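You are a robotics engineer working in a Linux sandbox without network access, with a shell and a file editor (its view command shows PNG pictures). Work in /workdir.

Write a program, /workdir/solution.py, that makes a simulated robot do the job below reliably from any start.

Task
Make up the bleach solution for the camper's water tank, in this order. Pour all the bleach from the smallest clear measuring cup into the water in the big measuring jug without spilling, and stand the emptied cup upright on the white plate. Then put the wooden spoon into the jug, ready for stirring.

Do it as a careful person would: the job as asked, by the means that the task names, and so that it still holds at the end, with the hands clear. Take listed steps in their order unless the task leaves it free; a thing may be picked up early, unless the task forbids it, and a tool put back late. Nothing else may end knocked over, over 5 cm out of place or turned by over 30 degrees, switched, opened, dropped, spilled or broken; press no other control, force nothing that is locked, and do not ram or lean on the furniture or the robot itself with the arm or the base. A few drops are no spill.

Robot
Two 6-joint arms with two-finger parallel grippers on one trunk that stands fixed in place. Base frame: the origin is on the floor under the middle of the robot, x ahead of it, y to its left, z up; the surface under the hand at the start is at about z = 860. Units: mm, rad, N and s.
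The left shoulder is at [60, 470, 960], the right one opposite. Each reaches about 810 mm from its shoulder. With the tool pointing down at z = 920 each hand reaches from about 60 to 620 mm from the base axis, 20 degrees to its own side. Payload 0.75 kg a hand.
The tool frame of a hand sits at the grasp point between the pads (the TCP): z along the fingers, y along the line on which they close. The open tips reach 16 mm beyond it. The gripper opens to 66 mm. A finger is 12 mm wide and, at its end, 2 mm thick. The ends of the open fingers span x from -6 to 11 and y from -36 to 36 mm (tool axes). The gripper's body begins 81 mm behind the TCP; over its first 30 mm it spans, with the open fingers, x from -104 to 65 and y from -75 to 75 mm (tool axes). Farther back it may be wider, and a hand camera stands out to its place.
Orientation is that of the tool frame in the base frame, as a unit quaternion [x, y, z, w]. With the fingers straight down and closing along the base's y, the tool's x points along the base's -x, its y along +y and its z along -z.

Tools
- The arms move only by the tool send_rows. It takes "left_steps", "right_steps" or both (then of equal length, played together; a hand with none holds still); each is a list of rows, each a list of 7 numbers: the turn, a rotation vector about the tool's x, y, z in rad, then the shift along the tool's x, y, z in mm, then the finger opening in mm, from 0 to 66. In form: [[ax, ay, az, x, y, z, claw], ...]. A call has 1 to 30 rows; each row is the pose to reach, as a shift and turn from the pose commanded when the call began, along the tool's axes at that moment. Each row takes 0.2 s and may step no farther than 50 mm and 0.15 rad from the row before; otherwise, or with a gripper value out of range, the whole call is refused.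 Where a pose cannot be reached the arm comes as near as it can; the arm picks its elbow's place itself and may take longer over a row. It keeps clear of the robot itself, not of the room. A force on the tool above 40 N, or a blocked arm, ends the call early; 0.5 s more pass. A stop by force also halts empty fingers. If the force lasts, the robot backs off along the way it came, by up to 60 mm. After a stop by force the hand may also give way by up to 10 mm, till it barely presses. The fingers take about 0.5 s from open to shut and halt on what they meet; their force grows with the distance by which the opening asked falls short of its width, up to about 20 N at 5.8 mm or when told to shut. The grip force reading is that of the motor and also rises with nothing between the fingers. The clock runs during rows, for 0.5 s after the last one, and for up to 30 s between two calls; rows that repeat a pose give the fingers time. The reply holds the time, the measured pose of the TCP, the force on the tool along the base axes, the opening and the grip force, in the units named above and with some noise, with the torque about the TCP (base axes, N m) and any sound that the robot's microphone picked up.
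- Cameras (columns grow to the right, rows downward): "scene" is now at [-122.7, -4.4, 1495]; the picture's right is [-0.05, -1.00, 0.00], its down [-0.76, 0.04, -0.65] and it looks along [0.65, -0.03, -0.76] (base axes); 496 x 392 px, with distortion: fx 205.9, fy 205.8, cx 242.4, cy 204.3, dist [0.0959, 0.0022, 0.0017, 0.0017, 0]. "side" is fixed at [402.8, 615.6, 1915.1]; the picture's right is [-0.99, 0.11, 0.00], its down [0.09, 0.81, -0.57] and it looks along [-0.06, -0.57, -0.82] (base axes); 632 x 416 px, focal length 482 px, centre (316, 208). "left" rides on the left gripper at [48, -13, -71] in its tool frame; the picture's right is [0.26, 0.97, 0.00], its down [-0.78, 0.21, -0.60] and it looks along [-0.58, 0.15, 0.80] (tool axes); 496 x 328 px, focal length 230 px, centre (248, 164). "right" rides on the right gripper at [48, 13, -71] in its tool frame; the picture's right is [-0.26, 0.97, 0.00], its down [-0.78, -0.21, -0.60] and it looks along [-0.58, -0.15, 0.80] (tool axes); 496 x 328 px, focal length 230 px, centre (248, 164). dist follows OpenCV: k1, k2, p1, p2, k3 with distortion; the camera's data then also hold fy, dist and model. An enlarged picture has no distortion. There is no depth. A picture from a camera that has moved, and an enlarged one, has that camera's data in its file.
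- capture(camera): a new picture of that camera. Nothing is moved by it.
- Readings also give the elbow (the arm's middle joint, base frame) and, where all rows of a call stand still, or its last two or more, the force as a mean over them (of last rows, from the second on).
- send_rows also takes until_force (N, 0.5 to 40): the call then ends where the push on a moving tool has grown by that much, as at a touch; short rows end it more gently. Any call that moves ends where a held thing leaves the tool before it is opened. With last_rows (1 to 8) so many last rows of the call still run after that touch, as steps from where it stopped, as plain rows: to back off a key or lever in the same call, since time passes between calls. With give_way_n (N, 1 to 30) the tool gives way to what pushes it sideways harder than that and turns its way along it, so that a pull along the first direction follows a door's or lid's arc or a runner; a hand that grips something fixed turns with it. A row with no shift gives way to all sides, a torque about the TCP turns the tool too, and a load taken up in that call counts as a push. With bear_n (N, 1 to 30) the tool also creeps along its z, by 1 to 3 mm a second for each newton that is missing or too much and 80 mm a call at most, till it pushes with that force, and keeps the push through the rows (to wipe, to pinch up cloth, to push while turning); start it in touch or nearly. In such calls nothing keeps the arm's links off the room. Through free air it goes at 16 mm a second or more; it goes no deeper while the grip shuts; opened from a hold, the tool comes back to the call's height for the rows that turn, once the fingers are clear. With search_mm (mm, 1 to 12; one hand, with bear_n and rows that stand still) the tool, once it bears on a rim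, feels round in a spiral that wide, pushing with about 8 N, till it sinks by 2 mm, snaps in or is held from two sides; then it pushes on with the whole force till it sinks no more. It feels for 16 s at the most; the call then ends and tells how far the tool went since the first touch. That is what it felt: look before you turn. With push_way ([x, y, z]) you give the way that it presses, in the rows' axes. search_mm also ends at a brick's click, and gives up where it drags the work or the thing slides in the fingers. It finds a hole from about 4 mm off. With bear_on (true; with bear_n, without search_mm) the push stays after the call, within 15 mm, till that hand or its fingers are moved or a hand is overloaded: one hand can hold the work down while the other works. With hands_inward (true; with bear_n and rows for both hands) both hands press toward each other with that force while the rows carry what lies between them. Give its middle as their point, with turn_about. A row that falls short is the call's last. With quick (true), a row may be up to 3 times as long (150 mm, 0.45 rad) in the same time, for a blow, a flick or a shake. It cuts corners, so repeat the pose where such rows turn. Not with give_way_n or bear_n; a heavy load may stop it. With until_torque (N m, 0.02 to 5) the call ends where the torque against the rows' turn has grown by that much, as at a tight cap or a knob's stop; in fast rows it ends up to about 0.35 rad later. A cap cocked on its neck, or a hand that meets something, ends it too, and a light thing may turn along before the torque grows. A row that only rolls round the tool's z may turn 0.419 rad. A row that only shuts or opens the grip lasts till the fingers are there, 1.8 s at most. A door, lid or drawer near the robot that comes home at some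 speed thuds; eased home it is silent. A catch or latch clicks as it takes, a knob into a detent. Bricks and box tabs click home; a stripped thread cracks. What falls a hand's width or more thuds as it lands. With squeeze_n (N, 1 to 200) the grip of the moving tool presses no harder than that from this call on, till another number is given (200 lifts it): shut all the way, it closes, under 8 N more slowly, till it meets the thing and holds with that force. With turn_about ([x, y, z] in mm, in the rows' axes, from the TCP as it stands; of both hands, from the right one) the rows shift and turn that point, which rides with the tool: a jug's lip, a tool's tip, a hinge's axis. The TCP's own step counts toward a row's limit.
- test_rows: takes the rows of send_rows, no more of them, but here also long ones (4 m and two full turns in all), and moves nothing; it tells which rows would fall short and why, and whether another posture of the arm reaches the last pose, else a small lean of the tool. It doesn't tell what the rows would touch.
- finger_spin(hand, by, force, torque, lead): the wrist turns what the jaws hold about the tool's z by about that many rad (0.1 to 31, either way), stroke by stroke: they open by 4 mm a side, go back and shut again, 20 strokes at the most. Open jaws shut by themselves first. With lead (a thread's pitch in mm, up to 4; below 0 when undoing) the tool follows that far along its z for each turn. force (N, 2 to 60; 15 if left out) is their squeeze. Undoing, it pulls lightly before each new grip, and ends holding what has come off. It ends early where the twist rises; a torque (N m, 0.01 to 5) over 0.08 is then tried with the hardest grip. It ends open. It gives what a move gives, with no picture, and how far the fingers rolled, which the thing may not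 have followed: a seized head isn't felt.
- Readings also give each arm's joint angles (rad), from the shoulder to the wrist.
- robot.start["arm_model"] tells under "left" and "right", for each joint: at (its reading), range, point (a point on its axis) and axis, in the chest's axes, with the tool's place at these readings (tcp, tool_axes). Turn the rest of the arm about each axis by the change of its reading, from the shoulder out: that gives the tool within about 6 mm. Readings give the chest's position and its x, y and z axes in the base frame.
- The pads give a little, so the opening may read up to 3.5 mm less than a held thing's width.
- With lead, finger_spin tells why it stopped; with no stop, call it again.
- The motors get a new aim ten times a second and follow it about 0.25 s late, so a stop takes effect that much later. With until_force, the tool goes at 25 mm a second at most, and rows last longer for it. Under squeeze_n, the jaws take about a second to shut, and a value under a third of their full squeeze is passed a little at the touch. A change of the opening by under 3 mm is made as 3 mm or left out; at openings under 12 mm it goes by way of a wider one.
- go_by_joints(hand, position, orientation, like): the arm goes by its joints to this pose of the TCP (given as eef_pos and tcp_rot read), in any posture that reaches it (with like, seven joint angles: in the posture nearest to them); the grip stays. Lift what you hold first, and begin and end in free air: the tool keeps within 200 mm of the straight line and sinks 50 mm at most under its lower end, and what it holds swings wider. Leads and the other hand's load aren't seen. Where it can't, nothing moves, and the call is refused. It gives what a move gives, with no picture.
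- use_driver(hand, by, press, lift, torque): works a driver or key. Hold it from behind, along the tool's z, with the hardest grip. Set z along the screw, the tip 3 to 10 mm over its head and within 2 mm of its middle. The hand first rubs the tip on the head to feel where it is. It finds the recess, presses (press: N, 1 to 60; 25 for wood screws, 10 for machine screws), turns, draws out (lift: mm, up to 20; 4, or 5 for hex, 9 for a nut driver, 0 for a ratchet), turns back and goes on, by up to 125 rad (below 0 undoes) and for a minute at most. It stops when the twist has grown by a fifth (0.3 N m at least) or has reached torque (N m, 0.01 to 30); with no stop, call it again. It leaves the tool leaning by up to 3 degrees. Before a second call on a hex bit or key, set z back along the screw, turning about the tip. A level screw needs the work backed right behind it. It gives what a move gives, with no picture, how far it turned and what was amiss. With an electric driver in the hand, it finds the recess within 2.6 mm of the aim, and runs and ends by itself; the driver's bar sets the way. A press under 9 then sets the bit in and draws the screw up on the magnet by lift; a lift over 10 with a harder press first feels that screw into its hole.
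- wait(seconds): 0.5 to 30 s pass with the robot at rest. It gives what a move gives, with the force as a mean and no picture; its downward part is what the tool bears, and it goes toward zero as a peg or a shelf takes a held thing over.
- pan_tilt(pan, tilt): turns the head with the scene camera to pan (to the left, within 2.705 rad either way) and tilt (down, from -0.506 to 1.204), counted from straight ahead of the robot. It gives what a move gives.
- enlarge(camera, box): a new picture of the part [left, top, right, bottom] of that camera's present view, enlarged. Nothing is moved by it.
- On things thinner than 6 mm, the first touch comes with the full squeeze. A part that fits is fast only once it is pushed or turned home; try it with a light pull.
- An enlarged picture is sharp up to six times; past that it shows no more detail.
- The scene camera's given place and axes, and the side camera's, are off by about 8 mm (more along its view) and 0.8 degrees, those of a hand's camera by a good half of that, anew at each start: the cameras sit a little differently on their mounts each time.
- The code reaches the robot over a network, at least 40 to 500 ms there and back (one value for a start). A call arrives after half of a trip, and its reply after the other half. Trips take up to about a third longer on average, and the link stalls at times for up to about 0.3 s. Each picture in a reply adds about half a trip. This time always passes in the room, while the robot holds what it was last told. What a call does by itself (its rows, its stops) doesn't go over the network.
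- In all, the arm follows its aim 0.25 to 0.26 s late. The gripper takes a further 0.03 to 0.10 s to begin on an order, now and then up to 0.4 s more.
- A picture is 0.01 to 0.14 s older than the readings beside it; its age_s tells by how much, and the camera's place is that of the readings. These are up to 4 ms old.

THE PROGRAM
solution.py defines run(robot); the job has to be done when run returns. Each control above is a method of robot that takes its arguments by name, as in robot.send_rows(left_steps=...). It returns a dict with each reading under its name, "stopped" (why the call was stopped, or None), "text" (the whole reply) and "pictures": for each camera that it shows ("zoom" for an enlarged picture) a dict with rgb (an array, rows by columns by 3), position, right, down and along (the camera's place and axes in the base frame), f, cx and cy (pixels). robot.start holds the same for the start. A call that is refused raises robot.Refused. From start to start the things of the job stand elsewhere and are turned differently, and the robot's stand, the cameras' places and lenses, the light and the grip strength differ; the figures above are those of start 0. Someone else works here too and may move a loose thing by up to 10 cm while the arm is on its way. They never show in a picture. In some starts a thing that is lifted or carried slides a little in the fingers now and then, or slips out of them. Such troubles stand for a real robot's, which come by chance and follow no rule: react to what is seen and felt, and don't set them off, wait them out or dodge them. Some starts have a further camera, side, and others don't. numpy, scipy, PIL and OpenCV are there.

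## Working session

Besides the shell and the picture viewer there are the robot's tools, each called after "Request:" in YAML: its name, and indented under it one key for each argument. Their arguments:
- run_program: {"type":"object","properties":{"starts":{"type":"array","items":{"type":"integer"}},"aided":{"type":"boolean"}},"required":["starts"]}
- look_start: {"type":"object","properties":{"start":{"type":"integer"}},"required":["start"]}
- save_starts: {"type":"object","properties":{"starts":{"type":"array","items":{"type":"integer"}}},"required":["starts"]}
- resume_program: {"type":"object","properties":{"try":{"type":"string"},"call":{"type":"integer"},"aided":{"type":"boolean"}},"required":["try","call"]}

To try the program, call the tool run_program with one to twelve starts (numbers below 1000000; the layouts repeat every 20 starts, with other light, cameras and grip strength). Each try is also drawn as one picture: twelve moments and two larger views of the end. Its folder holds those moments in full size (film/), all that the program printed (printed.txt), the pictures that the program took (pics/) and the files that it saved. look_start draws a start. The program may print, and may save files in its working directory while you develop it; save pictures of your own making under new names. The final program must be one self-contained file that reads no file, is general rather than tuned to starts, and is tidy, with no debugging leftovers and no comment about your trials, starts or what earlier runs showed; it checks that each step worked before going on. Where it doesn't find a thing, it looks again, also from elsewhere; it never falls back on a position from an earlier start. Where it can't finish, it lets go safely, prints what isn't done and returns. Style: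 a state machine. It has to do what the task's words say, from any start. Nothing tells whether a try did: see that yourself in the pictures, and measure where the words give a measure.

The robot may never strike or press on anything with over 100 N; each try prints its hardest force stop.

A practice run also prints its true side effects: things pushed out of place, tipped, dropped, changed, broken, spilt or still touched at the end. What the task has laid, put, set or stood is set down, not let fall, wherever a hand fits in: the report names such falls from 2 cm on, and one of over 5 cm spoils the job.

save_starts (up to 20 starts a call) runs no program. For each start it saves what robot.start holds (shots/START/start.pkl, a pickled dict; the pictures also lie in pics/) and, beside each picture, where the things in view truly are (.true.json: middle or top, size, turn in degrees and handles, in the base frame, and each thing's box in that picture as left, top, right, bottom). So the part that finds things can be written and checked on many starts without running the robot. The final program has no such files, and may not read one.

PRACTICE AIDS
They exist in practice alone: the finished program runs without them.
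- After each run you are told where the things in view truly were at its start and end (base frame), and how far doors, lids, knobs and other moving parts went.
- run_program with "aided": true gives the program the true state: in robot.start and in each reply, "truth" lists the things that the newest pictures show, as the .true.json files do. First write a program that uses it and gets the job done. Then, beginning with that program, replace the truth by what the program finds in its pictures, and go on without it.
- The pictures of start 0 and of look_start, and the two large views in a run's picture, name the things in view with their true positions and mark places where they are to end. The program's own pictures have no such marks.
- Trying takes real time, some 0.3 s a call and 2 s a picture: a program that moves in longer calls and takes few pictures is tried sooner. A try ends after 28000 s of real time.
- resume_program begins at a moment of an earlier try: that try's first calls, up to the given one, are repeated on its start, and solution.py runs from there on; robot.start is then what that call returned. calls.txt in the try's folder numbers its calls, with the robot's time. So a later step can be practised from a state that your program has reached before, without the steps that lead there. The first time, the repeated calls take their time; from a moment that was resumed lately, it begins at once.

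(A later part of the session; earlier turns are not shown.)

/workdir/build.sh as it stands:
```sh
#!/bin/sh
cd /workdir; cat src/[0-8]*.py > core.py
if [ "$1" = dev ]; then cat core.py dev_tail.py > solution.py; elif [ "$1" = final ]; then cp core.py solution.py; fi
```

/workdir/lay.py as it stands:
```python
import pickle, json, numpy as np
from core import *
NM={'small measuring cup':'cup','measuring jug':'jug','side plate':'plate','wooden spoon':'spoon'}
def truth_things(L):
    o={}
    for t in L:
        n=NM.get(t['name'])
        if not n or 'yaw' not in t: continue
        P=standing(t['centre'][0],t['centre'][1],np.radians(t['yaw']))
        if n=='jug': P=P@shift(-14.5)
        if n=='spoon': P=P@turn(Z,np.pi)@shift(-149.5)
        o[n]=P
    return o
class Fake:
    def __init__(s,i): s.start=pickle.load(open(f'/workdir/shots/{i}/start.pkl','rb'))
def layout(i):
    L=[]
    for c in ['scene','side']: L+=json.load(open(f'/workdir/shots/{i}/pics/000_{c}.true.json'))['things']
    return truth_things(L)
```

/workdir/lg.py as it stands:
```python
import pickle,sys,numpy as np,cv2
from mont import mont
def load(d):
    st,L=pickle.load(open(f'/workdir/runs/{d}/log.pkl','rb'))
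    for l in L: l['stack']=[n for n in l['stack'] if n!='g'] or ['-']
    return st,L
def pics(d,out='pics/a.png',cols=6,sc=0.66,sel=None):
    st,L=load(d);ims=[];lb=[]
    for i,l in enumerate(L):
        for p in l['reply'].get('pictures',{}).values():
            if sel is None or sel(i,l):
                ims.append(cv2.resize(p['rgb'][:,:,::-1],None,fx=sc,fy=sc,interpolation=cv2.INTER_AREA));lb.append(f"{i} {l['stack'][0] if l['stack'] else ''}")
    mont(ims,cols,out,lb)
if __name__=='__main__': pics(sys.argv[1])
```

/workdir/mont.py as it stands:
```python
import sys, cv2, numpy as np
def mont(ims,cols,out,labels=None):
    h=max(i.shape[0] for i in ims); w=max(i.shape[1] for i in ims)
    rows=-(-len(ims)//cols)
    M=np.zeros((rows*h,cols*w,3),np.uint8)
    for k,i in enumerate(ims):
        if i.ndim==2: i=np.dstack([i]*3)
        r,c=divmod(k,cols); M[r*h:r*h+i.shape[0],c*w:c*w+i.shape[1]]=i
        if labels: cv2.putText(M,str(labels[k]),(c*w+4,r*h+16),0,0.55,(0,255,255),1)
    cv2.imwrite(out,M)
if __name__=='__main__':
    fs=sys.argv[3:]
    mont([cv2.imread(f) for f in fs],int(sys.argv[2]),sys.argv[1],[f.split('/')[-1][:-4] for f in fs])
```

```bash
cd /workdir && cat dev_tail.py && ls runs && for r in runs/015_start146 runs/015_start160; do echo == $r; grep -n -i "setback\|Done\|Not done\|inject" $r/printed.txt | head -20; done
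```

```text
# ---- development only
import pickle, traceback, sys, time
NM={'small measuring cup':'cup','measuring jug':'jug','side plate':'plate','wooden spoon':'spoon'}
PROBE=0
INJECT=1
def inject(s,st,k):
    J=s.job
    if 'mode' not in s.__dict__:
        n=int(s.start['pictures']['scene']['rgb'].sum())
        s.mode=MODES[n%len(MODES)];s.count=0
    if s.mode is None: return
    state,fn,nth,part=s.mode
    st=[x for x in st if x!='g']
    if state in st and st[st.index(state)-1]==fn:
        s.count+=1
        if s.count==nth:
            rows=[v for v in k.values()][0];i=min(int(part*len(rows)),len(rows)-1)
            w=(30 if 'spoon' in state else 66)
            for r in rows[i:i+3]: r[6]=w
            if i+3>=len(rows): rows+= [list(rows[-1][:6])+[w]]*2+[list(rows[-1][:6])+[0]]*3
            print('INJECT',s.mode);s.mode=None
MODES=[('dip_spoon','lift',1,.3),('dip_spoon','move',1,.5),('dip_spoon','slide',2,.3),('dip_spoon','lift',1,.8),('pour','lift',1,.0)]
class Rec:
    def __init__(s,robot):
        s._r=robot;s.start=robot.start;s.Refused=robot.Refused;s.log=[];s.truth={};s.see(robot.start);s.job=None
    def see(s,r):
        for t in r.get('truth',[]):
            if t['name'] in NM: s.truth[NM[t['name']]]=t
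    def __getattr__(s,n):
        f=getattr(s._r,n)
        def g(**k):
            fr=sys._getframe(1);st=[]
            while fr: st.append(fr.f_code.co_name);fr=fr.f_back
            if INJECT and n=='send_rows': inject(s,st,k)
            r=dict(f(**k));s.see(r);r.pop('truth',None)
            J=s.job
            s.log.append(dict(call=n,args=k,reply=r,stack=[n for n in st[:st.index('run')][::-1] if n!='g'],finds=[],fits=[],
               things={n:J.sight.pose(n) for n in J.sight.anchors},held={n:J.sight.hold(n) for n in J.sight.anchors if J.sight.holder(n)},
               offsets={a.hand:a.offset.copy() for a in J.arms},truth=dict(s.truth)))
            return r
        return g
_fit,_find=View.fit,Sight.find
def run(robot):
    rec=Rec(robot)
    def fit(v,name,*a):
        m=_fit(v,name,*a);rec.log[-1]['fits'].append((name,m.pose,tuple(map(float,m.rating))));return m
    def find(S,view,picture,arm,name,*a):
        had=name in S.anchors;k=len(rec.log[-1]['fits']);res=_find(S,view,picture,arm,name,*a);ok=name in S.anchors
        P=S.things.get(name,S.pose(name)) if ok else None
        rec.log[-1]['finds'].append(dict(name=name,res=res,had=had,fits=rec.log[-1]['fits'][k:],pose=P,
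            cam=inverse(S.eye(arm,picture,S.state)),hold=S.hold(name) if S.holder(name) else None))
        return res
    View.fit,Sight.find=fit,find
    t0=time.process_time()
    def wrap(f):
        def g(J):
            try: return f(J)
            except Setback: raise
            except Exception:
                if not hasattr(J,'tb'): J.tb=1;print(traceback.format_exc()[-500:])
                raise
        g.__name__=f.__name__;return g
    for n in 'prepare decide locate take_cup pour stand_cup check_cup take_spoon fetch_spoon dip_spoon check_spoon recover'.split(): setattr(Job,n,wrap(getattr(Job,n)))
    def probe(J,tag):
        arm=J.arms[0];c=spot(J.things['cup'])
        T=aimed(arm.bearing(c),np.pi/2+0.2);m=J.sight.mount(arm,J.sight.state)
        T[:3,3]=c+[-15,0,290]-T[:3,:3]@spot(m)
        try:
            J.travel(arm,T);p=J.sight.picture(arm,around(c+[0,0,30],45));cv2.imwrite(f'probe_{tag}.png',p['rgb'][:,:,::-1]);J.park(arm)
        except Setback as e: print('probe',e)
    _ts=Job.take_spoon
    def take_spoon(J):
        if not hasattr(J,'probed2'): J.probed2=1;probe(J,'b')
        return _ts(J)
    if PROBE: Job.take_spoon=take_spoon
    _tc=Job.take_cup
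    def take_cup(J):
        if not hasattr(J,'probed'):
            J.probed=1;put=Sight.put;Sight.put=lambda *a:None
            if J.sight.sees_spoon_in_jug(): print('FALSE spoon in jug')
            Sight.put=put
            if PROBE: probe(J,'a')
        return _tc(J)
    Job.take_cup=take_cup
    try:
        rec.job=Job(rec);rec.job.run()
    except Exception: print(traceback.format_exc()[-900:])
    View.fit,Sight.find=_fit,_find
    print('cpu %.0f'%(time.process_time()-t0))
    pickle.dump((robot.start,rec.log),open('log.pkl','wb'))
002_start0
003_start0
003_start1
003_start2
003_start3
004_start0
004_start1
005_start2
005_start3
005_start4
005_start5
005_start6
005_start7
005_start8
005_start9
006_start10
007_start10
007_start14
007_start15
008_start10
008_start11
008_start12
008_start13
008_start14
008_start17
009_start11
009_start13
009_start14
009_start17
010_start100
010_start101
010_start102
010_start103
010_start104
010_start105
010_start106
010_start107
010_start108
010_start109
010_start11
010_start116
011_start110
011_start112
011_start115
011_start118
011_start119
012_start120
012_start133
012_start139
013_start100
013_start108
013_start116
013_start121
013_start122
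013_start123
013_start126
014_start116
015_start141
015_start142
015_start143
015_start146
015_start148
015_start152
015_start160
== runs/015_start146
1:Setback in take_spoon: the spoon has moved.
2:Setback in fetch_spoon: the left arm was stopped: stopped in row 5 (left hand): the held thing left the tool; the commanded pose is now the measured one.
3:INJECT ('dip_spoon', 'lift', 1, 0.8)
4:Setback in dip_spoon: the left arm was stopped: stopped in row 8 (left hand): the held thing left the tool; the commanded pose is now the measured one.
5:Done: the bleach is in the jug, the cup is on the plate and the spoon is in the jug.
== runs/015_start160
1:INJECT ('pour', 'lift', 1, 0.0)
2:Setback in dip_spoon: the left arm was stopped: stopped in row 8 (left hand): the held thing left the tool; the commanded pose is now the measured one.
3:Setback in dip_spoon: the left arm was stopped: stopped in row 6 (left hand): the held thing left the tool; the commanded pose is now the measured one.
4:Done: the bleach is in the jug, the cup is on the plate and the spoon is in the jug.
```

```bash
cd /workdir && cat v.py && cat n1.py && cat t4.py | head -60 && cat t6.py | head -60
```

```text
# python v.py run [from to] : list looks and draw overlays
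import sys,glob
from lg import *
from lay import *
np.set_printoptions(suppress=True,linewidth=200,precision=0)
def tpose(n,t):
    P=shift(t['centre'][0],t['centre'][1],t['foot_top_z'][0])@turn(Z,np.radians(t.get('yaw',0)))
    if n=='jug': P=P@shift(-14.5)
    if n=='spoon': P=P@turn(Z,np.pi)@shift(-149.5)
    return P
def draw(im,v,name,pose,col):
    px=v.project(apply(pose,outline(name,spot(inverse(pose)),14)))
    for u in px.reshape(-1,2):
        if np.abs(u).max()<2000: cv2.circle(im,tuple(np.round(u-.5).astype(int)),1,col,-1)
fr=lambda r:'%.2f/%.0f'%(r[0]/(r[1]+1e-9),r[1])
def err(f,l):
    n=f['name'];t=l['truth'].get(n);P=f['pose']
    if P is None or not t: return ''
    if f['hold'] is not None: return 'te%s'%(np.array(t['centre'])-spot(P@(shift(z=31) if n=='cup' else shift(149.5,0,8))))+' h%s'%spot(f['hold']@(shift(z=39) if n=='cup' else shift(205,0,6)))+' %.0f/%s'%(lean(P)/DEG,t.get('tilt'))
    if 'foot_top_z' not in t: return ''
    T=tpose(n,t);return 'e%s'%(spot(P@middle(n))-spot(T@middle(n)))+(' %.0f'%(np.angle(np.exp(1j*(heading(P)-heading(T))))/DEG) if n in('jug','spoon') else '')
def view(d,a=0,b=9999,quiet=False,sc=.62,cols=6):
    st,L=load(d);ims=[];lb=[]
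    for i,l in enumerate(L):
        if not a<=i<=b: continue
        r=l['reply']
        if r.get('stopped'): print(i,l['stack'][0],'STOP',r['stopped'][:70])
        if l['call']!='enlarge': continue
        p=r['pictures']['zoom'];v=View(p);im=p['rgb'][:,:,::-1].copy();s=''
        for f in l['finds']:
            best=max(f['fits'],key=lambda m:m[2][0]-.4*m[2][1],default=None)
            s+=' | %s %s %s %s'%(f['name'],f['res'],fr(best[2]) if best else '-',err(f,l))
            if f['pose'] is not None:
                draw(im,v,f['name'],f['cam']@f['pose'],(0,0,255) if f['res'] in(SEEN,MOVED) else (255,0,255))
                if f['name']=='jug': draw(im,v,'jug handle',f['cam']@f['pose'],(0,160,0))
        for n,P,rt in l['fits']:
            if n=="spoon's end": s+=' end '+fr(rt);draw(im,v,n,P,(255,0,0))
        if not quiet: print(i,l['stack'][0],l['args']['camera'][0],s)
        ims.append(cv2.resize(im,None,fx=sc,fy=sc,interpolation=cv2.INTER_AREA));lb.append('%d %s'%(i,l['stack'][0]))
    mont(ims[:42],cols,'pics/a.png',lb)
if __name__=='__main__':
    A=sys.argv[1:]
    if len(A)>1: view(A[0],int(A[1]),int(A[2]),sc=.9,cols=4)
    else: view(A[0])
from v import *
for d in sys.argv[1:]:
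    st,L=load(d);s='';F=0;dip=[];ends=[]
    for i,l in enumerate(L):
        r=l['reply']
        for h in('left','right'):
            if h+'_wrist_force' in r and l['call']=='send_rows': F=max(F,(norm(np.array(r[h+'_wrist_force']))),)
        if r.get('stopped'): s+=f' [{i} STOP {r["stopped"][:40]}]'
        for f in l['finds']:
            best=max(f['fits'],key=lambda m:m[2][0]-.4*m[2][1],default=None)
            if f['had'] and f['res'] in(MISSING,MOVED): s+=f" [{i} {l['stack'][0]} {l['args']['camera'][0]} {f['name']} {f['res']} {fr(best[2])}]"
            if not f['had'] and (f['res']!=MOVED or best[2][0]/best[2][1]<SURE[f['name']][0]+.06): s+=f" [{i} survey {l['args']['camera'][0]} {f['name']} {f['res']} {fr(best[2]) if best else ''}]"
            if f['name']=='spoon' and l['stack'][0]=='dip_spoon': dip.append(l['args']['camera'][0]+f['res'][0]+str((np.array(l['truth']['spoon']['centre'])-spot(f['pose']@shift(149.5,0,8))).round().astype(int).tolist()).replace(' ',''))
        e=[fr(rt) for n,P,rt in l['fits'] if n=="spoon's end"]
        if e: ends.append(('PRE' if l['stack'][0]=='take_cup' else '')+l['args']['camera'][0]+max(e))
    print(d[9:],'F%.0f'%F,s,'\n    ',dip[-1],' '.join(ends))
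from lay import *
import time,sys
np.set_printoptions(suppress=True,linewidth=200,precision=2)
def clut(i):
    L=json.load(open(f'/workdir/shots/{i}/pics/000_scene.true.json'))['things']+json.load(open(f'/workdir/shots/{i}/pics/000_side.true.json'))['things']
    b=([t['centre'] for t in L if 'inner sink' in t['name'] and 'button' in t['name']]+[[347,429]])[0];dx,dy=b[0]-297,b[1]-379
    x,y=options(np.arange(230,760,4.),np.arange(-130,560,4.))
    m=(x<310+dx)|((x>545+dx)&(y>320+dy))|(x>750)|(x>660+dx)&(y<250+dy)|(y<-125)|(y>553)|(x<235)
    return np.stack([x,y,860+0*x],-1)[m]
if __name__=='__main__':
  for i in range(20):
    f=Fake(i);R=Arm(f,'right');Lf=Arm(f,'left');T=layout(i);t1=time.time();T['cup']=T['plate']
    g,c=plan_spoon_grip(Lf,T);s=f'{i} {c:.0f}'
    if c>45:
        g,goal=plan_spoon_fetch(Lf,T,clut(i));s+=f' fetch to {spot(goal)} {heading(goal)/DEG:.0f} then {plan_spoon_grip(Lf,{**T,"spoon":goal})[1]:.0f}'
    s+=f" | spoon {spot(g)[0]:.0f} slant {np.arcsin(-g[0,2])/DEG:.0f} flip {int(g[1,1]<0)} q {Lf.solve(T['spoon']@g)[2]:.2f}"
    print(s,f'{time.time()-t1:.1f}s')
from t4 import *
from multiprocessing import Pool
def one(k):
    i=k%20;rng=np.random.default_rng(k);f=Fake(i);Lf=Arm(f,'left');R=Arm(f,'right');T=layout(i);T['cup']=T['plate'];cl=clut(i);tree=cKDTree(cl)
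    for _ in range(300):
        a=rng.uniform(0,6.28);r=rng.uniform(50,100)
        S=shift(r*np.cos(a),r*np.sin(a))@T['spoon']@middle('spoon')@turn(Z,rng.uniform(-10,10)*DEG)@inverse(middle('spoon'))
        pts=apply(S,LOAD['spoon'][:,:3])
        if (tree.query(pts)[0]-LOAD['spoon'][:,3]).min()>-4 and clearance(pts,LOAD['spoon'][:,3],obstacles(T,but=['spoon']))>10: break
    else: return k,'nomove'
    T['spoon']=S;t1=time.time()
    arm=Lf if spot(S@middle('spoon'))[Y]>0 else R
    try:
        g,c=plan_spoon_grip(arm,T)
        if c<=45: return k,'direct'
        g,goal=plan_spoon_fetch(arm,T,cl);c2=plan_spoon_grip(arm,{**T,"spoon":goal})[1]
        return k,('fetch' if c2<90 else f'fetch but {c2:.0f}')
    except Setback as e: return k,f'FAIL {arm.hand} c={c:.0f} {e} spoon {spot(S@middle("spoon"))[:2].round()} {heading(S)/DEG:.0f} jug {spot(T["jug"])[:2].round()}'
if __name__=='__main__':
    from collections import Counter
    R=Pool(2).map(one,range(300));print(Counter(r[1].split()[0] for r in R))
    for k,s in R:
        if ' ' in s: print(k,k%20,s)
```

```bash
cd /workdir && cat > s1.py <<'EOF'
from v import *
for d in sys.argv[1:]:
    st,L=load(d)
    print('==',d)
    for i,l in enumerate(L):
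        r=l['reply']
        if 'spoon' in ''.join(l['stack']) or l['stack'][0] in('recover','locate'):
            t=l['truth'].get('spoon',{})
            if l['call'] in('send_rows','go_by_joints'):
                print(i,'/'.join(l['stack'][:3]),'t%.0f'%r['time_s'],'tcp',np.array(r['left_eef_pos']),'gap %.1f'%r['left_finger_gap'],'grip %.1f'%r['left_grip_force'],(r['stopped'] or '')[:60], t.get('centre'))
EOF
python s1.py 015_start160 2>&1 | head -80; cat lg.py
```

```text
== 015_start160
48 take_spoon/inspect/travel t89 tcp [ 351.  225. 1090.] gap 66.0 grip 0.0  [415.0, 174.0, 868.0]
50 take_spoon/take/travel t93 tcp [395. 232. 997.] gap 43.9 grip 0.0  [415.0, 174.0, 868.0]
52 take_spoon/take/slide t96 tcp [399. 234. 929.] gap 43.9 grip 0.1  [415.0, 174.0, 868.0]
54 take_spoon/take/slide t100 tcp [399. 236. 877.] gap 43.9 grip 0.1  [415.0, 174.0, 868.0]
56 take_spoon/take/slide t102 tcp [398. 237. 878.] gap 43.9 grip 0.1  [415.0, 174.0, 868.0]
57 take_spoon/take/grip t104 tcp [399. 236. 879.] gap 10.8 grip 33.0  [415.0, 174.0, 868.0]
58 dip_spoon/lift/move t106 tcp [ 399.  237. 1006.] gap 0.0 grip 26.1 stopped in row 8 (left hand): the held thing left the tool;  [408.0, 184.0, 868.0]
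59 recover/swing/order t107 tcp [ 399.  237. 1006.] gap 0.0 grip 25.2  [408.0, 184.0, 868.0]
60 recover/clear/grip t109 tcp [ 400.  237. 1006.] gap 44.2 grip 0.2  [408.0, 184.0, 868.0]
61 recover/clear/slide t111 tcp [ 398.  236. 1084.] gap 44.2 grip 0.0  [408.0, 184.0, 868.0]
62 recover/clear/park t116 tcp [ 291.  475. 1187.] gap 44.2 grip 0.1  [408.0, 184.0, 868.0]
63 recover/clear/park t118 tcp [ 291.  475. 1187.] gap 66.0 grip 0.0  [408.0, 184.0, 868.0]
64 recover/swing/order t118 tcp [ 297.  474. 1181.] gap 66.0 grip 0.0  [408.0, 184.0, 868.0]
67 take_spoon/inspect/travel t125 tcp [ 343.  246. 1089.] gap 66.0 grip 0.1  [408.0, 184.0, 868.0]
69 take_spoon/take/travel t129 tcp [390. 243. 992.] gap 43.9 grip 0.1  [408.0, 184.0, 868.0]
71 take_spoon/take/slide t132 tcp [390. 246. 926.] gap 43.9 grip 0.0  [408.0, 184.0, 868.0]
73 take_spoon/take/slide t135 tcp [391. 248. 877.] gap 43.9 grip 0.1  [408.0, 184.0, 868.0]
75 take_spoon/take/slide t137 tcp [390. 249. 877.] gap 43.9 grip 0.1  [408.0, 184.0, 868.0]
76 take_spoon/take/grip t138 tcp [390. 249. 878.] gap 10.8 grip 33.2  [408.0, 184.0, 868.0]
77 dip_spoon/lift/move t140 tcp [390. 250. 953.] gap 0.0 grip 25.7 stopped in row 6 (left hand): the held thing left the tool;  [405.0, 187.0, 868.0]
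78 recover/swing/order t141 tcp [390. 250. 953.] gap 0.0 grip 25.3  [405.0, 187.0, 868.0]
79 recover/clear/grip t142 tcp [390. 250. 953.] gap 43.7 grip 0.0  [405.0, 187.0, 868.0]
80 recover/clear/slide t144 tcp [ 389.  247. 1028.] gap 43.7 grip 0.0  [405.0, 187.0, 868.0]
81 recover/clear/park t149 tcp [ 297.  475. 1183.] gap 43.7 grip 0.1  [405.0, 187.0, 868.0]
82 recover/clear/park t151 tcp [ 297.  475. 1183.] gap 65.5 grip 0.1  [405.0, 187.0, 868.0]
83 recover/swing/order t152 tcp [ 298.  474. 1183.] gap 65.5 grip 0.0  [405.0, 187.0, 868.0]
86 take_spoon/inspect/travel t158 tcp [ 340.  251. 1093.] gap 65.5 grip 0.0  [405.0, 187.0, 868.0]
88 take_spoon/take/travel t161 tcp [384. 247. 990.] gap 43.7 grip 0.1  [405.0, 187.0, 868.0]
90 take_spoon/take/slide t164 tcp [387. 250. 928.] gap 43.7 grip 0.0  [405.0, 187.0, 868.0]
92 take_spoon/take/slide t167 tcp [387. 250. 876.] gap 43.7 grip 0.2  [405.0, 187.0, 868.0]
94 take_spoon/take/slide t170 tcp [386. 250. 876.] gap 43.7 grip 0.0  [405.0, 187.0, 868.0]
95 take_spoon/take/grip t171 tcp [385. 250. 877.] gap 10.8 grip 33.3  [404.0, 186.0, 868.0]
96 dip_spoon/lift/move t175 tcp [ 384.  250. 1080.] gap 10.8 grip 32.5  [402.0, 186.0, 1071.0]
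99 dip_spoon/move/send t181 tcp [ 456.  -33. 1228.] gap 10.8 grip 32.6  [453.0, -63.0, 1169.0]
102 dip_spoon/slide/move t184 tcp [ 448.  -45. 1229.] gap 10.8 grip 32.7  [442.0, -77.0, 1170.0]
105 dip_spoon/slide/move t188 tcp [ 450.  -44. 1113.] gap 10.8 grip 33.2  [443.0, -76.0, 1053.0]
108 dip_spoon/slide/move t191 tcp [ 449.  -43. 1064.] gap 11.0 grip 33.5  [443.0, -77.0, 1005.0]
109 dip_spoon/let_go/grip t193 tcp [ 449.  -43. 1064.] gap 43.9 grip 0.0  [434.0, -74.0, 989.0]
110 dip_spoon/let_go/slide t195 tcp [ 405.   -8. 1046.] gap 43.9 grip 0.0  [434.0, -74.0, 989.0]
112 check_spoon/park/travel t202 tcp [ 407.  478. 1160.] gap 43.9 grip 0.0  [434.0, -74.0, 989.0]
113 check_spoon/park/travel t206 tcp [ 304.  470. 1185.] gap 43.9 grip 0.0  [434.0, -74.0, 989.0]
114 check_spoon/park/grip t208 tcp [ 304.  470. 1186.] gap 66.0 grip 0.0  [434.0, -74.0, 989.0]
import pickle,sys,numpy as np,cv2
from mont import mont
def load(d):
    st,L=pickle.load(open(f'/workdir/runs/{d}/log.pkl','rb'))
    for l in L: l['stack']=[n for n in l['stack'] if n!='g'] or ['-']
    return st,L
def pics(d,out='pics/a.png',cols=6,sc=0.66,sel=None):
    st,L=load(d);ims=[];lb=[]
    for i,l in enumerate(L):
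        for p in l['reply'].get('pictures',{}).values():
            if sel is None or sel(i,l):
                ims.append(cv2.resize(p['rgb'][:,:,::-1],None,fx=sc,fy=sc,interpolation=cv2.INTER_AREA));lb.append(f"{i} {l['stack'][0] if l['stack'] else ''}")
    mont(ims,cols,out,lb)
if __name__=='__main__': pics(sys.argv[1])
```

```bash
cd /workdir && sed -i "s/^MODES=.*/MODES=[('dip_spoon','move',1,.35),('dip_spoon','slide',2,.5),('dip_spoon','move',1,.8)]/" dev_tail.py && ./build.sh dev && tail -5 solution.py
```

```text
        rec.job=Job(rec);rec.job.run()
    except Exception: print(traceback.format_exc()[-900:])
    View.fit,Sight.find=_fit,_find
    print('cpu %.0f'%(time.process_time()-t0))
    pickle.dump((robot.start,rec.log),open('log.pkl','wb'))
```

Request:
run_program:
  starts: [161,162,163,165,167]
  aided: true

```text
start 161: the program ran to its end; ended at 231 s after 123 calls; force stops 0; side effects: none; picture: runs/016_start161/film.png
truly, at the start (base frame, mm): small measuring cup middle [506.0, -199.0, 891.0], turned 95.0 degrees; measuring jug middle [576.0, 34.0, 932.0], turned 173.0 degrees; side plate middle [579.0, -362.0, 870.0], turned 165.0 degrees; wooden spoon middle [500.0, 317.0, 868.0], turned -49.0 degrees; sponge middle [430.0, -600.0, 876.0]; inner sink cupboard door turn button middle [347.0, 429.0, 777.0], turned to 0.0 degrees (shut 0.0, open 90.0); outer sink cupboard door turn button middle [347.0, 601.0, 777.0], turned to 0.0 degrees (shut 0.0, open 90.0); tank cupboard door turn button middle [347.0, -256.0, 777.0], turned to 0.0 degrees (shut 0.0, open 90.0)
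truly, at the end (base frame, mm): small measuring cup middle [579.0, -358.0, 897.0], turned 96.0 degrees; measuring jug middle [576.0, 34.0, 932.0], turned 173.0 degrees; side plate middle [579.0, -362.0, 870.0], turned 165.0 degrees; wooden spoon middle [556.0, 52.0, 988.0], turned -21.0 degrees; sponge middle [430.0, -600.0, 876.0]; inner sink cupboard door turn button middle [347.0, 429.0, 777.0], turned to 0.0 degrees (shut 0.0, open 90.0); outer sink cupboard door turn button middle [347.0, 601.0, 777.0], turned to 0.0 degrees (shut 0.0, open 90.0)
truly, parts that move: inner sink cupboard door turn button turns from 0 (shut) to 90 (open) degrees: 0 at the start, 0 to 0 on the way, 0 at the end; outer sink cupboard door turn button turns from 0 (shut) to 90 (open) degrees: 0 at the start, 0 to 0 on the way, 0 at the end; tank cupboard door turn button turns from 0 (shut) to 90 (open) degrees: 0 at the start, 0 to 0 on the way, 0 at the end; pump cupboard door turn button turns from 0 (shut) to 90 (open) degrees: 0 at the start, 0 to 0 on the way, 0 at the end; tank test button slides from 0 (shut) to 4 (open) mm: -0 at the start, -0 to -0 on the way, -0 at the end; battery switch turns from 0 (shut) to 90 (open) degrees: 90 at the start, 90 to 90 on the way, 90 at the end; water pump switch turns from 0 (shut) to 50 (open) degrees: -0 at the start, -0 to -0 on the way, -0 at the end; light switch turns from 0 (shut) to 50 (open) degrees: -0 at the start, -0 to -0 on the way, -0 at the end
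INJECT ('dip_spoon', 'move', 1, 0.35)
Setback in dip_spoon: the spoon is not seen where it was.
Setback in dip_spoon: the left arm was stopped: stopped in row 7 (left hand): the held thing left the tool; the commanded pose is now the measured one.
Done: the bleach is in the jug, the cup is on the plate and the spoon is in the jug.
cpu 38

start 162: the program ran to its end; ended at 220 s after 127 calls; force stops 0; side effects: none; picture: runs/016_start162/film.png
truly, at the start (base frame, mm): small measuring cup middle [543.0, -135.0, 891.0], turned -172.0 degrees; measuring jug middle [572.0, 10.0, 932.0], turned 108.0 degrees; side plate middle [416.0, -290.0, 870.0], turned -98.0 degrees; wooden spoon middle [500.0, 244.0, 868.0], turned -5.0 degrees; sponge middle [430.0, -600.0, 876.0]; inner sink cupboard door turn button middle [347.0, 429.0, 777.0], turned to 0.0 degrees (shut 0.0, open 90.0); outer sink cupboard door turn button middle [347.0, 601.0, 777.0], turned to 0.0 degrees (shut 0.0, open 90.0); tank cupboard door turn button middle [347.0, -256.0, 777.0], turned to 0.0 degrees (shut 0.0, open 90.0)
truly, at the end (base frame, mm): small measuring cup middle [414.0, -287.0, 897.0], turned -172.0 degrees; measuring jug middle [572.0, 10.0, 932.0], turned 108.0 degrees; side plate middle [416.0, -290.0, 870.0], turned -98.0 degrees; wooden spoon middle [545.0, 18.0, 989.0], turned -36.0 degrees; sponge middle [430.0, -600.0, 876.0]; inner sink cupboard door turn button middle [347.0, 429.0, 777.0], turned to 0.0 degrees (shut 0.0, open 90.0); outer sink cupboard door turn button middle [347.0, 601.0, 777.0], turned to 0.0 degrees (shut 0.0, open 90.0)
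truly, parts that move: inner sink cupboard door turn button turns from 0 (shut) to 90 (open) degrees: 0 at the start, 0 to 0 on the way, 0 at the end; outer sink cupboard door turn button turns from 0 (shut) to 90 (open) degrees: 0 at the start, 0 to 0 on the way, 0 at the end; tank cupboard door turn button turns from 0 (shut) to 90 (open) degrees: 0 at the start, 0 to 0 on the way, 0 at the end; pump cupboard door turn button turns from 0 (shut) to 90 (open) degrees: 0 at the start, 0 to 0 on the way, 0 at the end; tank test button slides from 0 (shut) to 4 (open) mm: -0 at the start, -0 to -0 on the way, -0 at the end; light switch turns from 0 (shut) to 50 (open) degrees: -0 at the start, -0 to -0 on the way, -0 at the end; water pump switch turns from 0 (shut) to 50 (open) degrees: -0 at the start, -0 to -0 on the way, -0 at the end; battery switch turns from 0 (shut) to 90 (open) degrees: 90 at the start, 90 to 90 on the way, 90 at the end
INJECT ('dip_spoon', 'move', 1, 0.35)
Setback in dip_spoon: the spoon is not seen where it was.
Setback in dip_spoon: the left arm was stopped: stopped in row 6 (left hand): the held thing left the tool; the commanded pose is now the measured one.
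Done: the bleach is in the jug, the cup is on the plate and the spoon is in the jug.
cpu 39

start 163: the program ran to its end; ended at 234 s after 132 calls; force stops 0; side effects: none; picture: runs/016_start163/film.png
truly, at the start (base frame, mm): small measuring cup middle [447.0, -65.0, 891.0], turned 60.0 degrees; measuring jug middle [460.0, 93.0, 932.0], turned -70.0 degrees; side plate middle [341.0, -347.0, 870.0], turned 36.0 degrees; wooden spoon middle [370.0, 293.0, 868.0], turned 173.0 degrees; sponge middle [330.0, -600.0, 876.0]; inner sink cupboard door turn button middle [247.0, 429.0, 777.0], turned to 0.0 degrees (shut 0.0, open 90.0); funnel middle [590.0, -580.0, 922.0], turned -70.0 degrees; outer sink cupboard door turn button middle [247.0, 601.0, 777.0], turned to 0.0 degrees (shut 0.0, open 90.0); tank cupboard door turn button middle [247.0, -256.0, 777.0], turned to 0.0 degrees (shut 0.0, open 90.0)
truly, at the end (base frame, mm): small measuring cup middle [343.0, -349.0, 897.0], turned 101.0 degrees; measuring jug middle [460.0, 93.0, 932.0], turned -70.0 degrees; side plate middle [341.0, -347.0, 870.0], turned 36.0 degrees; wooden spoon middle [414.0, 115.0, 993.0], turned -6.0 degrees; sponge middle [330.0, -600.0, 876.0]; inner sink cupboard door turn button middle [247.0, 429.0, 777.0], turned to 0.0 degrees (shut 0.0, open 90.0); funnel middle [590.0, -580.0, 922.0], turned -70.0 degrees; outer sink cupboard door turn button middle [247.0, 601.0, 777.0], turned to 0.0 degrees (shut 0.0, open 90.0)
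truly, parts that move: inner sink cupboard door turn button turns from 0 (shut) to 90 (open) degrees: 0 at the start, 0 to 0 on the way, 0 at the end; outer sink cupboard door turn button turns from 0 (shut) to 90 (open) degrees: 0 at the start, 0 to 0 on the way, 0 at the end; tank cupboard door turn button turns from 0 (shut) to 90 (open) degrees: 0 at the start, 0 to 0 on the way, 0 at the end; pump cupboard door turn button turns from 0 (shut) to 90 (open) degrees: 0 at the start, 0 to 0 on the way, 0 at the end; water pump switch turns from 0 (shut) to 50 (open) degrees: -0 at the start, -0 to -0 on the way, -0 at the end; light switch turns from 0 (shut) to 50 (open) degrees: -0 at the start, -0 to -0 on the way, -0 at the end; tank test button slides from 0 (shut) to 4 (open) mm: -0 at the start, -0 to -0 on the way, -0 at the end; battery switch turns from 0 (shut) to 90 (open) degrees: 90 at the start, 90 to 90 on the way, 90 at the end
Setback in take_spoon: the spoon has moved.
INJECT ('dip_spoon', 'move', 1, 0.8)
Setback in dip_spoon: the spoon is not seen where it was.
Done: the bleach is in the jug, the cup is on the plate and the spoon is in the jug.
cpu 38

start 165: the program ran to its end; ended at 229 s after 121 calls; force stops 0; side effects: none; picture: runs/016_start165/film.png
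truly, at the start (base frame, mm): small measuring cup middle [617.0, -84.0, 891.0], turned 139.0 degrees; measuring jug middle [472.0, 2.0, 932.0], turned -87.0 degrees; side plate middle [543.0, -343.0, 870.0], turned 47.0 degrees; wooden spoon middle [635.0, 242.0, 868.0], turned 157.0 degrees; sponge middle [480.0, -600.0, 876.0]; inner sink cupboard door turn button middle [397.0, 429.0, 777.0], turned to 0.0 degrees (shut 0.0, open 90.0); outer sink cupboard door turn button middle [397.0, 601.0, 777.0], turned to 0.0 degrees (shut 0.0, open 90.0); tank cupboard door turn button middle [397.0, -256.0, 777.0], turned to 0.0 degrees (shut 0.0, open 90.0)
truly, at the end (base frame, mm): small measuring cup middle [547.0, -340.0, 897.0], turned 130.0 degrees; measuring jug middle [472.0, 2.0, 932.0], turned -87.0 degrees; side plate middle [543.0, -343.0, 870.0], turned 47.0 degrees; wooden spoon middle [429.0, 18.0, 993.0], turned 4.0 degrees; sponge middle [480.0, -600.0, 876.0]; inner sink cupboard door turn button middle [397.0, 429.0, 777.0], turned to 0.0 degrees (shut 0.0, open 90.0); outer sink cupboard door turn button middle [397.0, 601.0, 777.0], turned to 0.0 degrees (shut 0.0, open 90.0)
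truly, parts that move: inner sink cupboard door turn button turns from 0 (shut) to 90 (open) degrees: 0 at the start, 0 to 0 on the way, 0 at the end; outer sink cupboard door turn button turns from 0 (shut) to 90 (open) degrees: 0 at the start, 0 to 0 on the way, 0 at the end; tank cupboard door turn button turns from 0 (shut) to 90 (open) degrees: 0 at the start, 0 to 0 on the way, 0 at the end; pump cupboard door turn button turns from 0 (shut) to 90 (open) degrees: 0 at the start, 0 to 0 on the way, 0 at the end; tank test button slides from 0 (shut) to 4 (open) mm: -0 at the start, -0 to -0 on the way, -0 at the end; light switch turns from 0 (shut) to 50 (open) degrees: -0 at the start, -0 to -0 on the way, -0 at the end; water pump switch turns from 0 (shut) to 50 (open) degrees: -0 at the start, -0 to -0 on the way, -0 at the end; battery switch turns from 0 (shut) to 90 (open) degrees: 90 at the start, 90 to 90 on the way, 90 at the end
INJECT ('dip_spoon', 'move', 1, 0.35)
Setback in dip_spoon: the spoon is not seen where it was.
Done: the bleach is in the jug, the cup is on the plate and the spoon is in the jug.
cpu 37

start 167: the program ran to its end; ended at 203 s after 116 calls; force stops 0; side effects: none; picture: runs/016_start167/film.png
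truly, at the start (base frame, mm): small measuring cup middle [451.0, -83.0, 891.0], turned -94.0 degrees; measuring jug middle [482.0, 123.0, 932.0], turned 114.0 degrees; side plate middle [428.0, -267.0, 870.0], turned 55.0 degrees; wooden spoon middle [489.0, 332.0, 868.0], turned 22.0 degrees; sponge middle [430.0, -600.0, 876.0]; inner sink cupboard door turn button middle [347.0, 429.0, 777.0], turned to 0.0 degrees (shut 0.0, open 90.0); outer sink cupboard door turn button middle [347.0, 601.0, 777.0], turned to 0.0 degrees (shut 0.0, open 90.0); tank cupboard door turn button middle [347.0, -256.0, 777.0], turned to 0.0 degrees (shut 0.0, open 90.0)
truly, at the end (base frame, mm): small measuring cup middle [429.0, -267.0, 897.0], turned -80.0 degrees; measuring jug middle [482.0, 123.0, 932.0], turned 114.0 degrees; side plate middle [428.0, -267.0, 870.0], turned 55.0 degrees; wooden spoon middle [643.0, 83.0, 868.0], turned 58.0 degrees; sponge middle [430.0, -600.0, 876.0]; inner sink cupboard door turn button middle [347.0, 429.0, 777.0], turned to 0.0 degrees (shut 0.0, open 90.0); outer sink cupboard door turn button middle [347.0, 601.0, 777.0], turned to 0.0 degrees (shut 0.0, open 90.0)
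truly, parts that move: inner sink cupboard door turn button turns from 0 (shut) to 90 (open) degrees: 0 at the start, 0 to 0 on the way, 0 at the end; outer sink cupboard door turn button turns from 0 (shut) to 90 (open) degrees: 0 at the start, 0 to 0 on the way, 0 at the end; tank cupboard door turn button turns from 0 (shut) to 90 (open) degrees: 0 at the start, 0 to 0 on the way, 0 at the end; pump cupboard door turn button turns from 0 (shut) to 90 (open) degrees: 0 at the start, 0 to 0 on the way, 0 at the end
Setback in take_spoon: the spoon has moved.
INJECT ('dip_spoon', 'move', 1, 0.8)
Setback in dip_spoon: the spoon is not seen where it was.
Setback in fetch_spoon: there is no clear way to take the spoon.
Setback in fetch_spoon: there is no clear way to take the spoon.
Setback in fetch_spoon: there is no clear way to take the spoon.
Setback in fetch_spoon: there is no clear way to take the spoon.
Setback in fetch_spoon: there is no clear way to take the spoon.
Not done: put the spoon into the jug; make sure that the cup still stands on the plate
cpu 32
```

```bash
cd /workdir && grep -l "left the tool" runs/*/printed.txt; python s1.py 016_start161 016_start162 2>&1 | grep -v "park\|recover/swing" | cut -c1-190
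```

```text
runs/005_start2/printed.txt
runs/005_start4/printed.txt
runs/005_start9/printed.txt
runs/008_start10/printed.txt
runs/008_start13/printed.txt
runs/008_start14/printed.txt
runs/015_start146/printed.txt
runs/015_start160/printed.txt
runs/016_start161/printed.txt
runs/016_start162/printed.txt
== 016_start161
47 take_spoon/inspect/travel t96 tcp [ 421.  344. 1090.] gap 66.0 grip 0.1  [500.0, 317.0, 868.0]
49 take_spoon/take/travel t100 tcp [441. 385. 988.] gap 44.1 grip 0.0  [500.0, 317.0, 868.0]
51 take_spoon/take/slide t103 tcp [451. 374. 924.] gap 44.1 grip 0.0  [500.0, 317.0, 868.0]
53 take_spoon/take/slide t107 tcp [459. 366. 878.] gap 44.1 grip 0.3  [500.0, 317.0, 868.0]
55 take_spoon/take/slide t109 tcp [458. 367. 878.] gap 44.1 grip 0.3  [500.0, 317.0, 868.0]
56 take_spoon/take/grip t110 tcp [458. 367. 878.] gap 10.8 grip 27.9  [500.0, 317.0, 868.0]
57 dip_spoon/lift/move t114 tcp [ 457.  368. 1089.] gap 11.1 grip 28.6  [498.0, 318.0, 1077.0]
60 dip_spoon/move/send t122 tcp [ 518.  118. 1192.] gap 0.0 grip 22.2  [545.0, 225.0, 868.0]
61 dip_spoon/move/send t126 tcp [ 546.   85. 1219.] gap 0.0 grip 21.7  [545.0, 225.0, 868.0]
65 recover/clear/grip t130 tcp [ 546.   85. 1219.] gap 44.4 grip 0.0  [545.0, 225.0, 868.0]
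71 take_spoon/inspect/travel t146 tcp [ 468.  269. 1090.] gap 66.0 grip 0.1  [545.0, 225.0, 868.0]
73 take_spoon/take/travel t149 tcp [463. 262. 988.] gap 44.1 grip 0.0  [545.0, 225.0, 868.0]
75 take_spoon/take/slide t152 tcp [475. 256. 923.] gap 44.1 grip 0.0  [545.0, 225.0, 868.0]
77 take_spoon/take/slide t155 tcp [484. 251. 878.] gap 44.1 grip 0.0  [545.0, 225.0, 868.0]
79 take_spoon/take/slide t158 tcp [483. 252. 878.] gap 44.1 grip 0.0  [545.0, 225.0, 868.0]
80 take_spoon/take/grip t159 tcp [484. 252. 878.] gap 11.1 grip 28.5  [545.0, 225.0, 868.0]
81 dip_spoon/lift/move t162 tcp [483. 250. 973.] gap 0.0 grip 19.5 stopped in row 7 (left hand): the held thing left the tool;  [540.0, 231.0, 868.0]
83 recover/clear/grip t164 tcp [483. 250. 973.] gap 43.8 grip 0.0  [540.0, 231.0, 868.0]
84 recover/clear/slide t166 tcp [ 466.  255. 1048.] gap 43.8 grip 0.1  [540.0, 231.0, 868.0]
90 take_spoon/inspect/travel t179 tcp [ 464.  270. 1092.] gap 65.7 grip 0.0  [540.0, 231.0, 868.0]
92 take_spoon/take/travel t182 tcp [457. 271. 987.] gap 43.8 grip 0.1  [540.0, 231.0, 868.0]
94 take_spoon/take/slide t185 tcp [470. 262. 924.] gap 43.8 grip 0.0  [540.0, 231.0, 868.0]
96 take_spoon/take/slide t188 tcp [478. 254. 878.] gap 43.8 grip 0.1  [540.0, 231.0, 868.0]
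98 take_spoon/take/slide t190 tcp [477. 255. 878.] gap 43.8 grip 0.0  [540.0, 231.0, 868.0]
99 take_spoon/take/grip t191 tcp [477. 254. 878.] gap 11.1 grip 28.4  [539.0, 228.0, 868.0]
100 dip_spoon/lift/move t195 tcp [ 473.  252. 1083.] gap 11.1 grip 28.3  [535.0, 225.0, 1072.0]
103 dip_spoon/move/send t203 tcp [ 516.   65. 1214.] gap 11.1 grip 28.2  [553.0, 58.0, 1158.0]
104 dip_spoon/move/send t205 tcp [ 528.   64. 1236.] gap 11.1 grip 27.5  [555.0, 48.0, 1175.0]
107 dip_spoon/slide/move t208 tcp [ 526.   59. 1232.] gap 11.1 grip 27.7  [552.0, 42.0, 1171.0]
110 dip_spoon/slide/move t212 tcp [ 526.   57. 1120.] gap 11.1 grip 27.4  [552.0, 39.0, 1057.0]
113 dip_spoon/slide/move t215 tcp [ 528.   58. 1078.] gap 11.1 grip 27.9  [553.0, 41.0, 1015.0]
114 dip_spoon/let_go/grip t217 tcp [ 528.   58. 1076.] gap 44.1 grip 0.1  [556.0, 52.0, 988.0]
115 dip_spoon/let_go/slide t218 tcp [ 506.  111. 1069.] gap 44.1 grip 0.0  [556.0, 52.0, 988.0]
== 016_start162
49 take_spoon/inspect/travel t84 tcp [ 443.  276. 1091.] gap 65.9 grip 0.1  [500.0, 244.0, 868.0]
51 take_spoon/take/travel t92 tcp [424. 254. 995.] gap 44.0 grip 0.0  [500.0, 244.0, 868.0]
52 take_spoon/take/travel t93 tcp [423. 253. 988.] gap 44.0 grip 0.1  [500.0, 244.0, 868.0]
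54 take_spoon/take/slide t95 tcp [425. 251. 930.] gap 44.0 grip 0.0  [500.0, 244.0, 868.0]
56 take_spoon/take/slide t98 tcp [426. 253. 878.] gap 44.0 grip 0.1  [500.0, 244.0, 868.0]
58 take_spoon/take/slide t100 tcp [425. 254. 877.] gap 44.0 grip 0.0  [500.0, 244.0, 868.0]
59 take_spoon/take/grip t102 tcp [425. 253. 877.] gap 11.1 grip 29.4  [500.0, 244.0, 868.0]
60 dip_spoon/lift/move t105 tcp [ 424.  254. 1086.] gap 11.1 grip 29.9  [498.0, 244.0, 1071.0]
63 dip_spoon/move/send t110 tcp [ 512.    8. 1252.] gap 0.0 grip 22.9  [498.0, 100.0, 868.0]
67 recover/clear/grip t114 tcp [ 512.    8. 1254.] gap 43.5 grip 0.0  [498.0, 100.0, 868.0]
73 take_spoon/inspect/travel t130 tcp [ 440.  155. 1094.] gap 65.7 grip 0.0  [498.0, 100.0, 868.0]
75 take_spoon/take/travel t135 tcp [336.  67. 978.] gap 43.5 grip 0.0  [498.0, 100.0, 868.0]
77 take_spoon/take/slide t138 tcp [368.  72. 923.] gap 43.5 grip 0.0  [498.0, 100.0, 868.0]
79 take_spoon/take/slide t141 tcp [390.  78. 880.] gap 44.0 grip 0.8  [498.0, 100.0, 868.0]
81 take_spoon/take/slide t143 tcp [390.  78. 880.] gap 43.4 grip 0.0  [498.0, 100.0, 868.0]
82 take_spoon/take/grip t144 tcp [390.  79. 880.] gap 11.2 grip 29.9  [498.0, 101.0, 868.0]
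83 dip_spoon/lift/move t146 tcp [387.  80. 964.] gap 0.0 grip 23.4 stopped in row 6 (left hand): the held thing left the tool;  [492.0, 104.0, 868.0]
85 recover/clear/grip t149 tcp [387.  80. 964.] gap 44.0 grip 0.1  [492.0, 104.0, 868.0]
86 recover/clear/slide t151 tcp [ 350.   73. 1031.] gap 44.0 grip 0.1  [492.0, 104.0, 868.0]
92 take_spoon/inspect/travel t164 tcp [ 433.  157. 1093.] gap 65.9 grip 0.1  [492.0, 104.0, 868.0]
94 take_spoon/take/travel t169 tcp [328.  69. 977.] gap 44.0 grip 0.1  [492.0, 104.0, 868.0]
96 take_spoon/take/slide t171 tcp [359.  72. 922.] gap 44.0 grip 0.0  [492.0, 104.0, 868.0]
98 take_spoon/take/slide t174 tcp [384.  79. 880.] gap 44.4 grip 1.0  [492.0, 104.0, 868.0]
100 take_spoon/take/slide t176 tcp [383.  79. 880.] gap 44.0 grip 0.1  [492.0, 104.0, 868.0]
101 take_spoon/take/grip t177 tcp [383.  79. 880.] gap 11.1 grip 30.0  [492.0, 103.0, 868.0]
102 dip_spoon/lift/move t180 tcp [ 380.   80. 1086.] gap 11.1 grip 29.8  [490.0, 103.0, 1074.0]
106 dip_spoon/move/send t188 tcp [ 489.   50. 1181.] gap 11.2 grip 29.8  [505.0, -52.0, 1127.0]
107 dip_spoon/move/send t192 tcp [ 514.   42. 1261.] gap 11.2 grip 30.6  [553.0, 12.0, 1159.0]
110 dip_spoon/slide/move t195 tcp [ 514.   50. 1267.] gap 11.2 grip 30.2  [551.0, 20.0, 1164.0]
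111 dip_spoon/slide/move t196 tcp [ 513.   50. 1268.] gap 11.2 grip 29.8  [550.0, 19.0, 1166.0]
114 dip_spoon/slide/move t200 tcp [ 513.   52. 1158.] gap 11.2 grip 29.9  [550.0, 21.0, 1053.0]
117 dip_spoon/slide/move t203 tcp [ 512.   48. 1113.] gap 11.3 grip 30.0  [548.0, 18.0, 1006.0]
118 dip_spoon/let_go/grip t205 tcp [ 512.   48. 1113.] gap 44.2 grip 0.0  [545.0, 18.0, 989.0]
119 dip_spoon/let_go/slide t207 tcp [ 460.   77. 1124.] gap 44.2 grip 0.1  [545.0, 18.0, 989.0]
```

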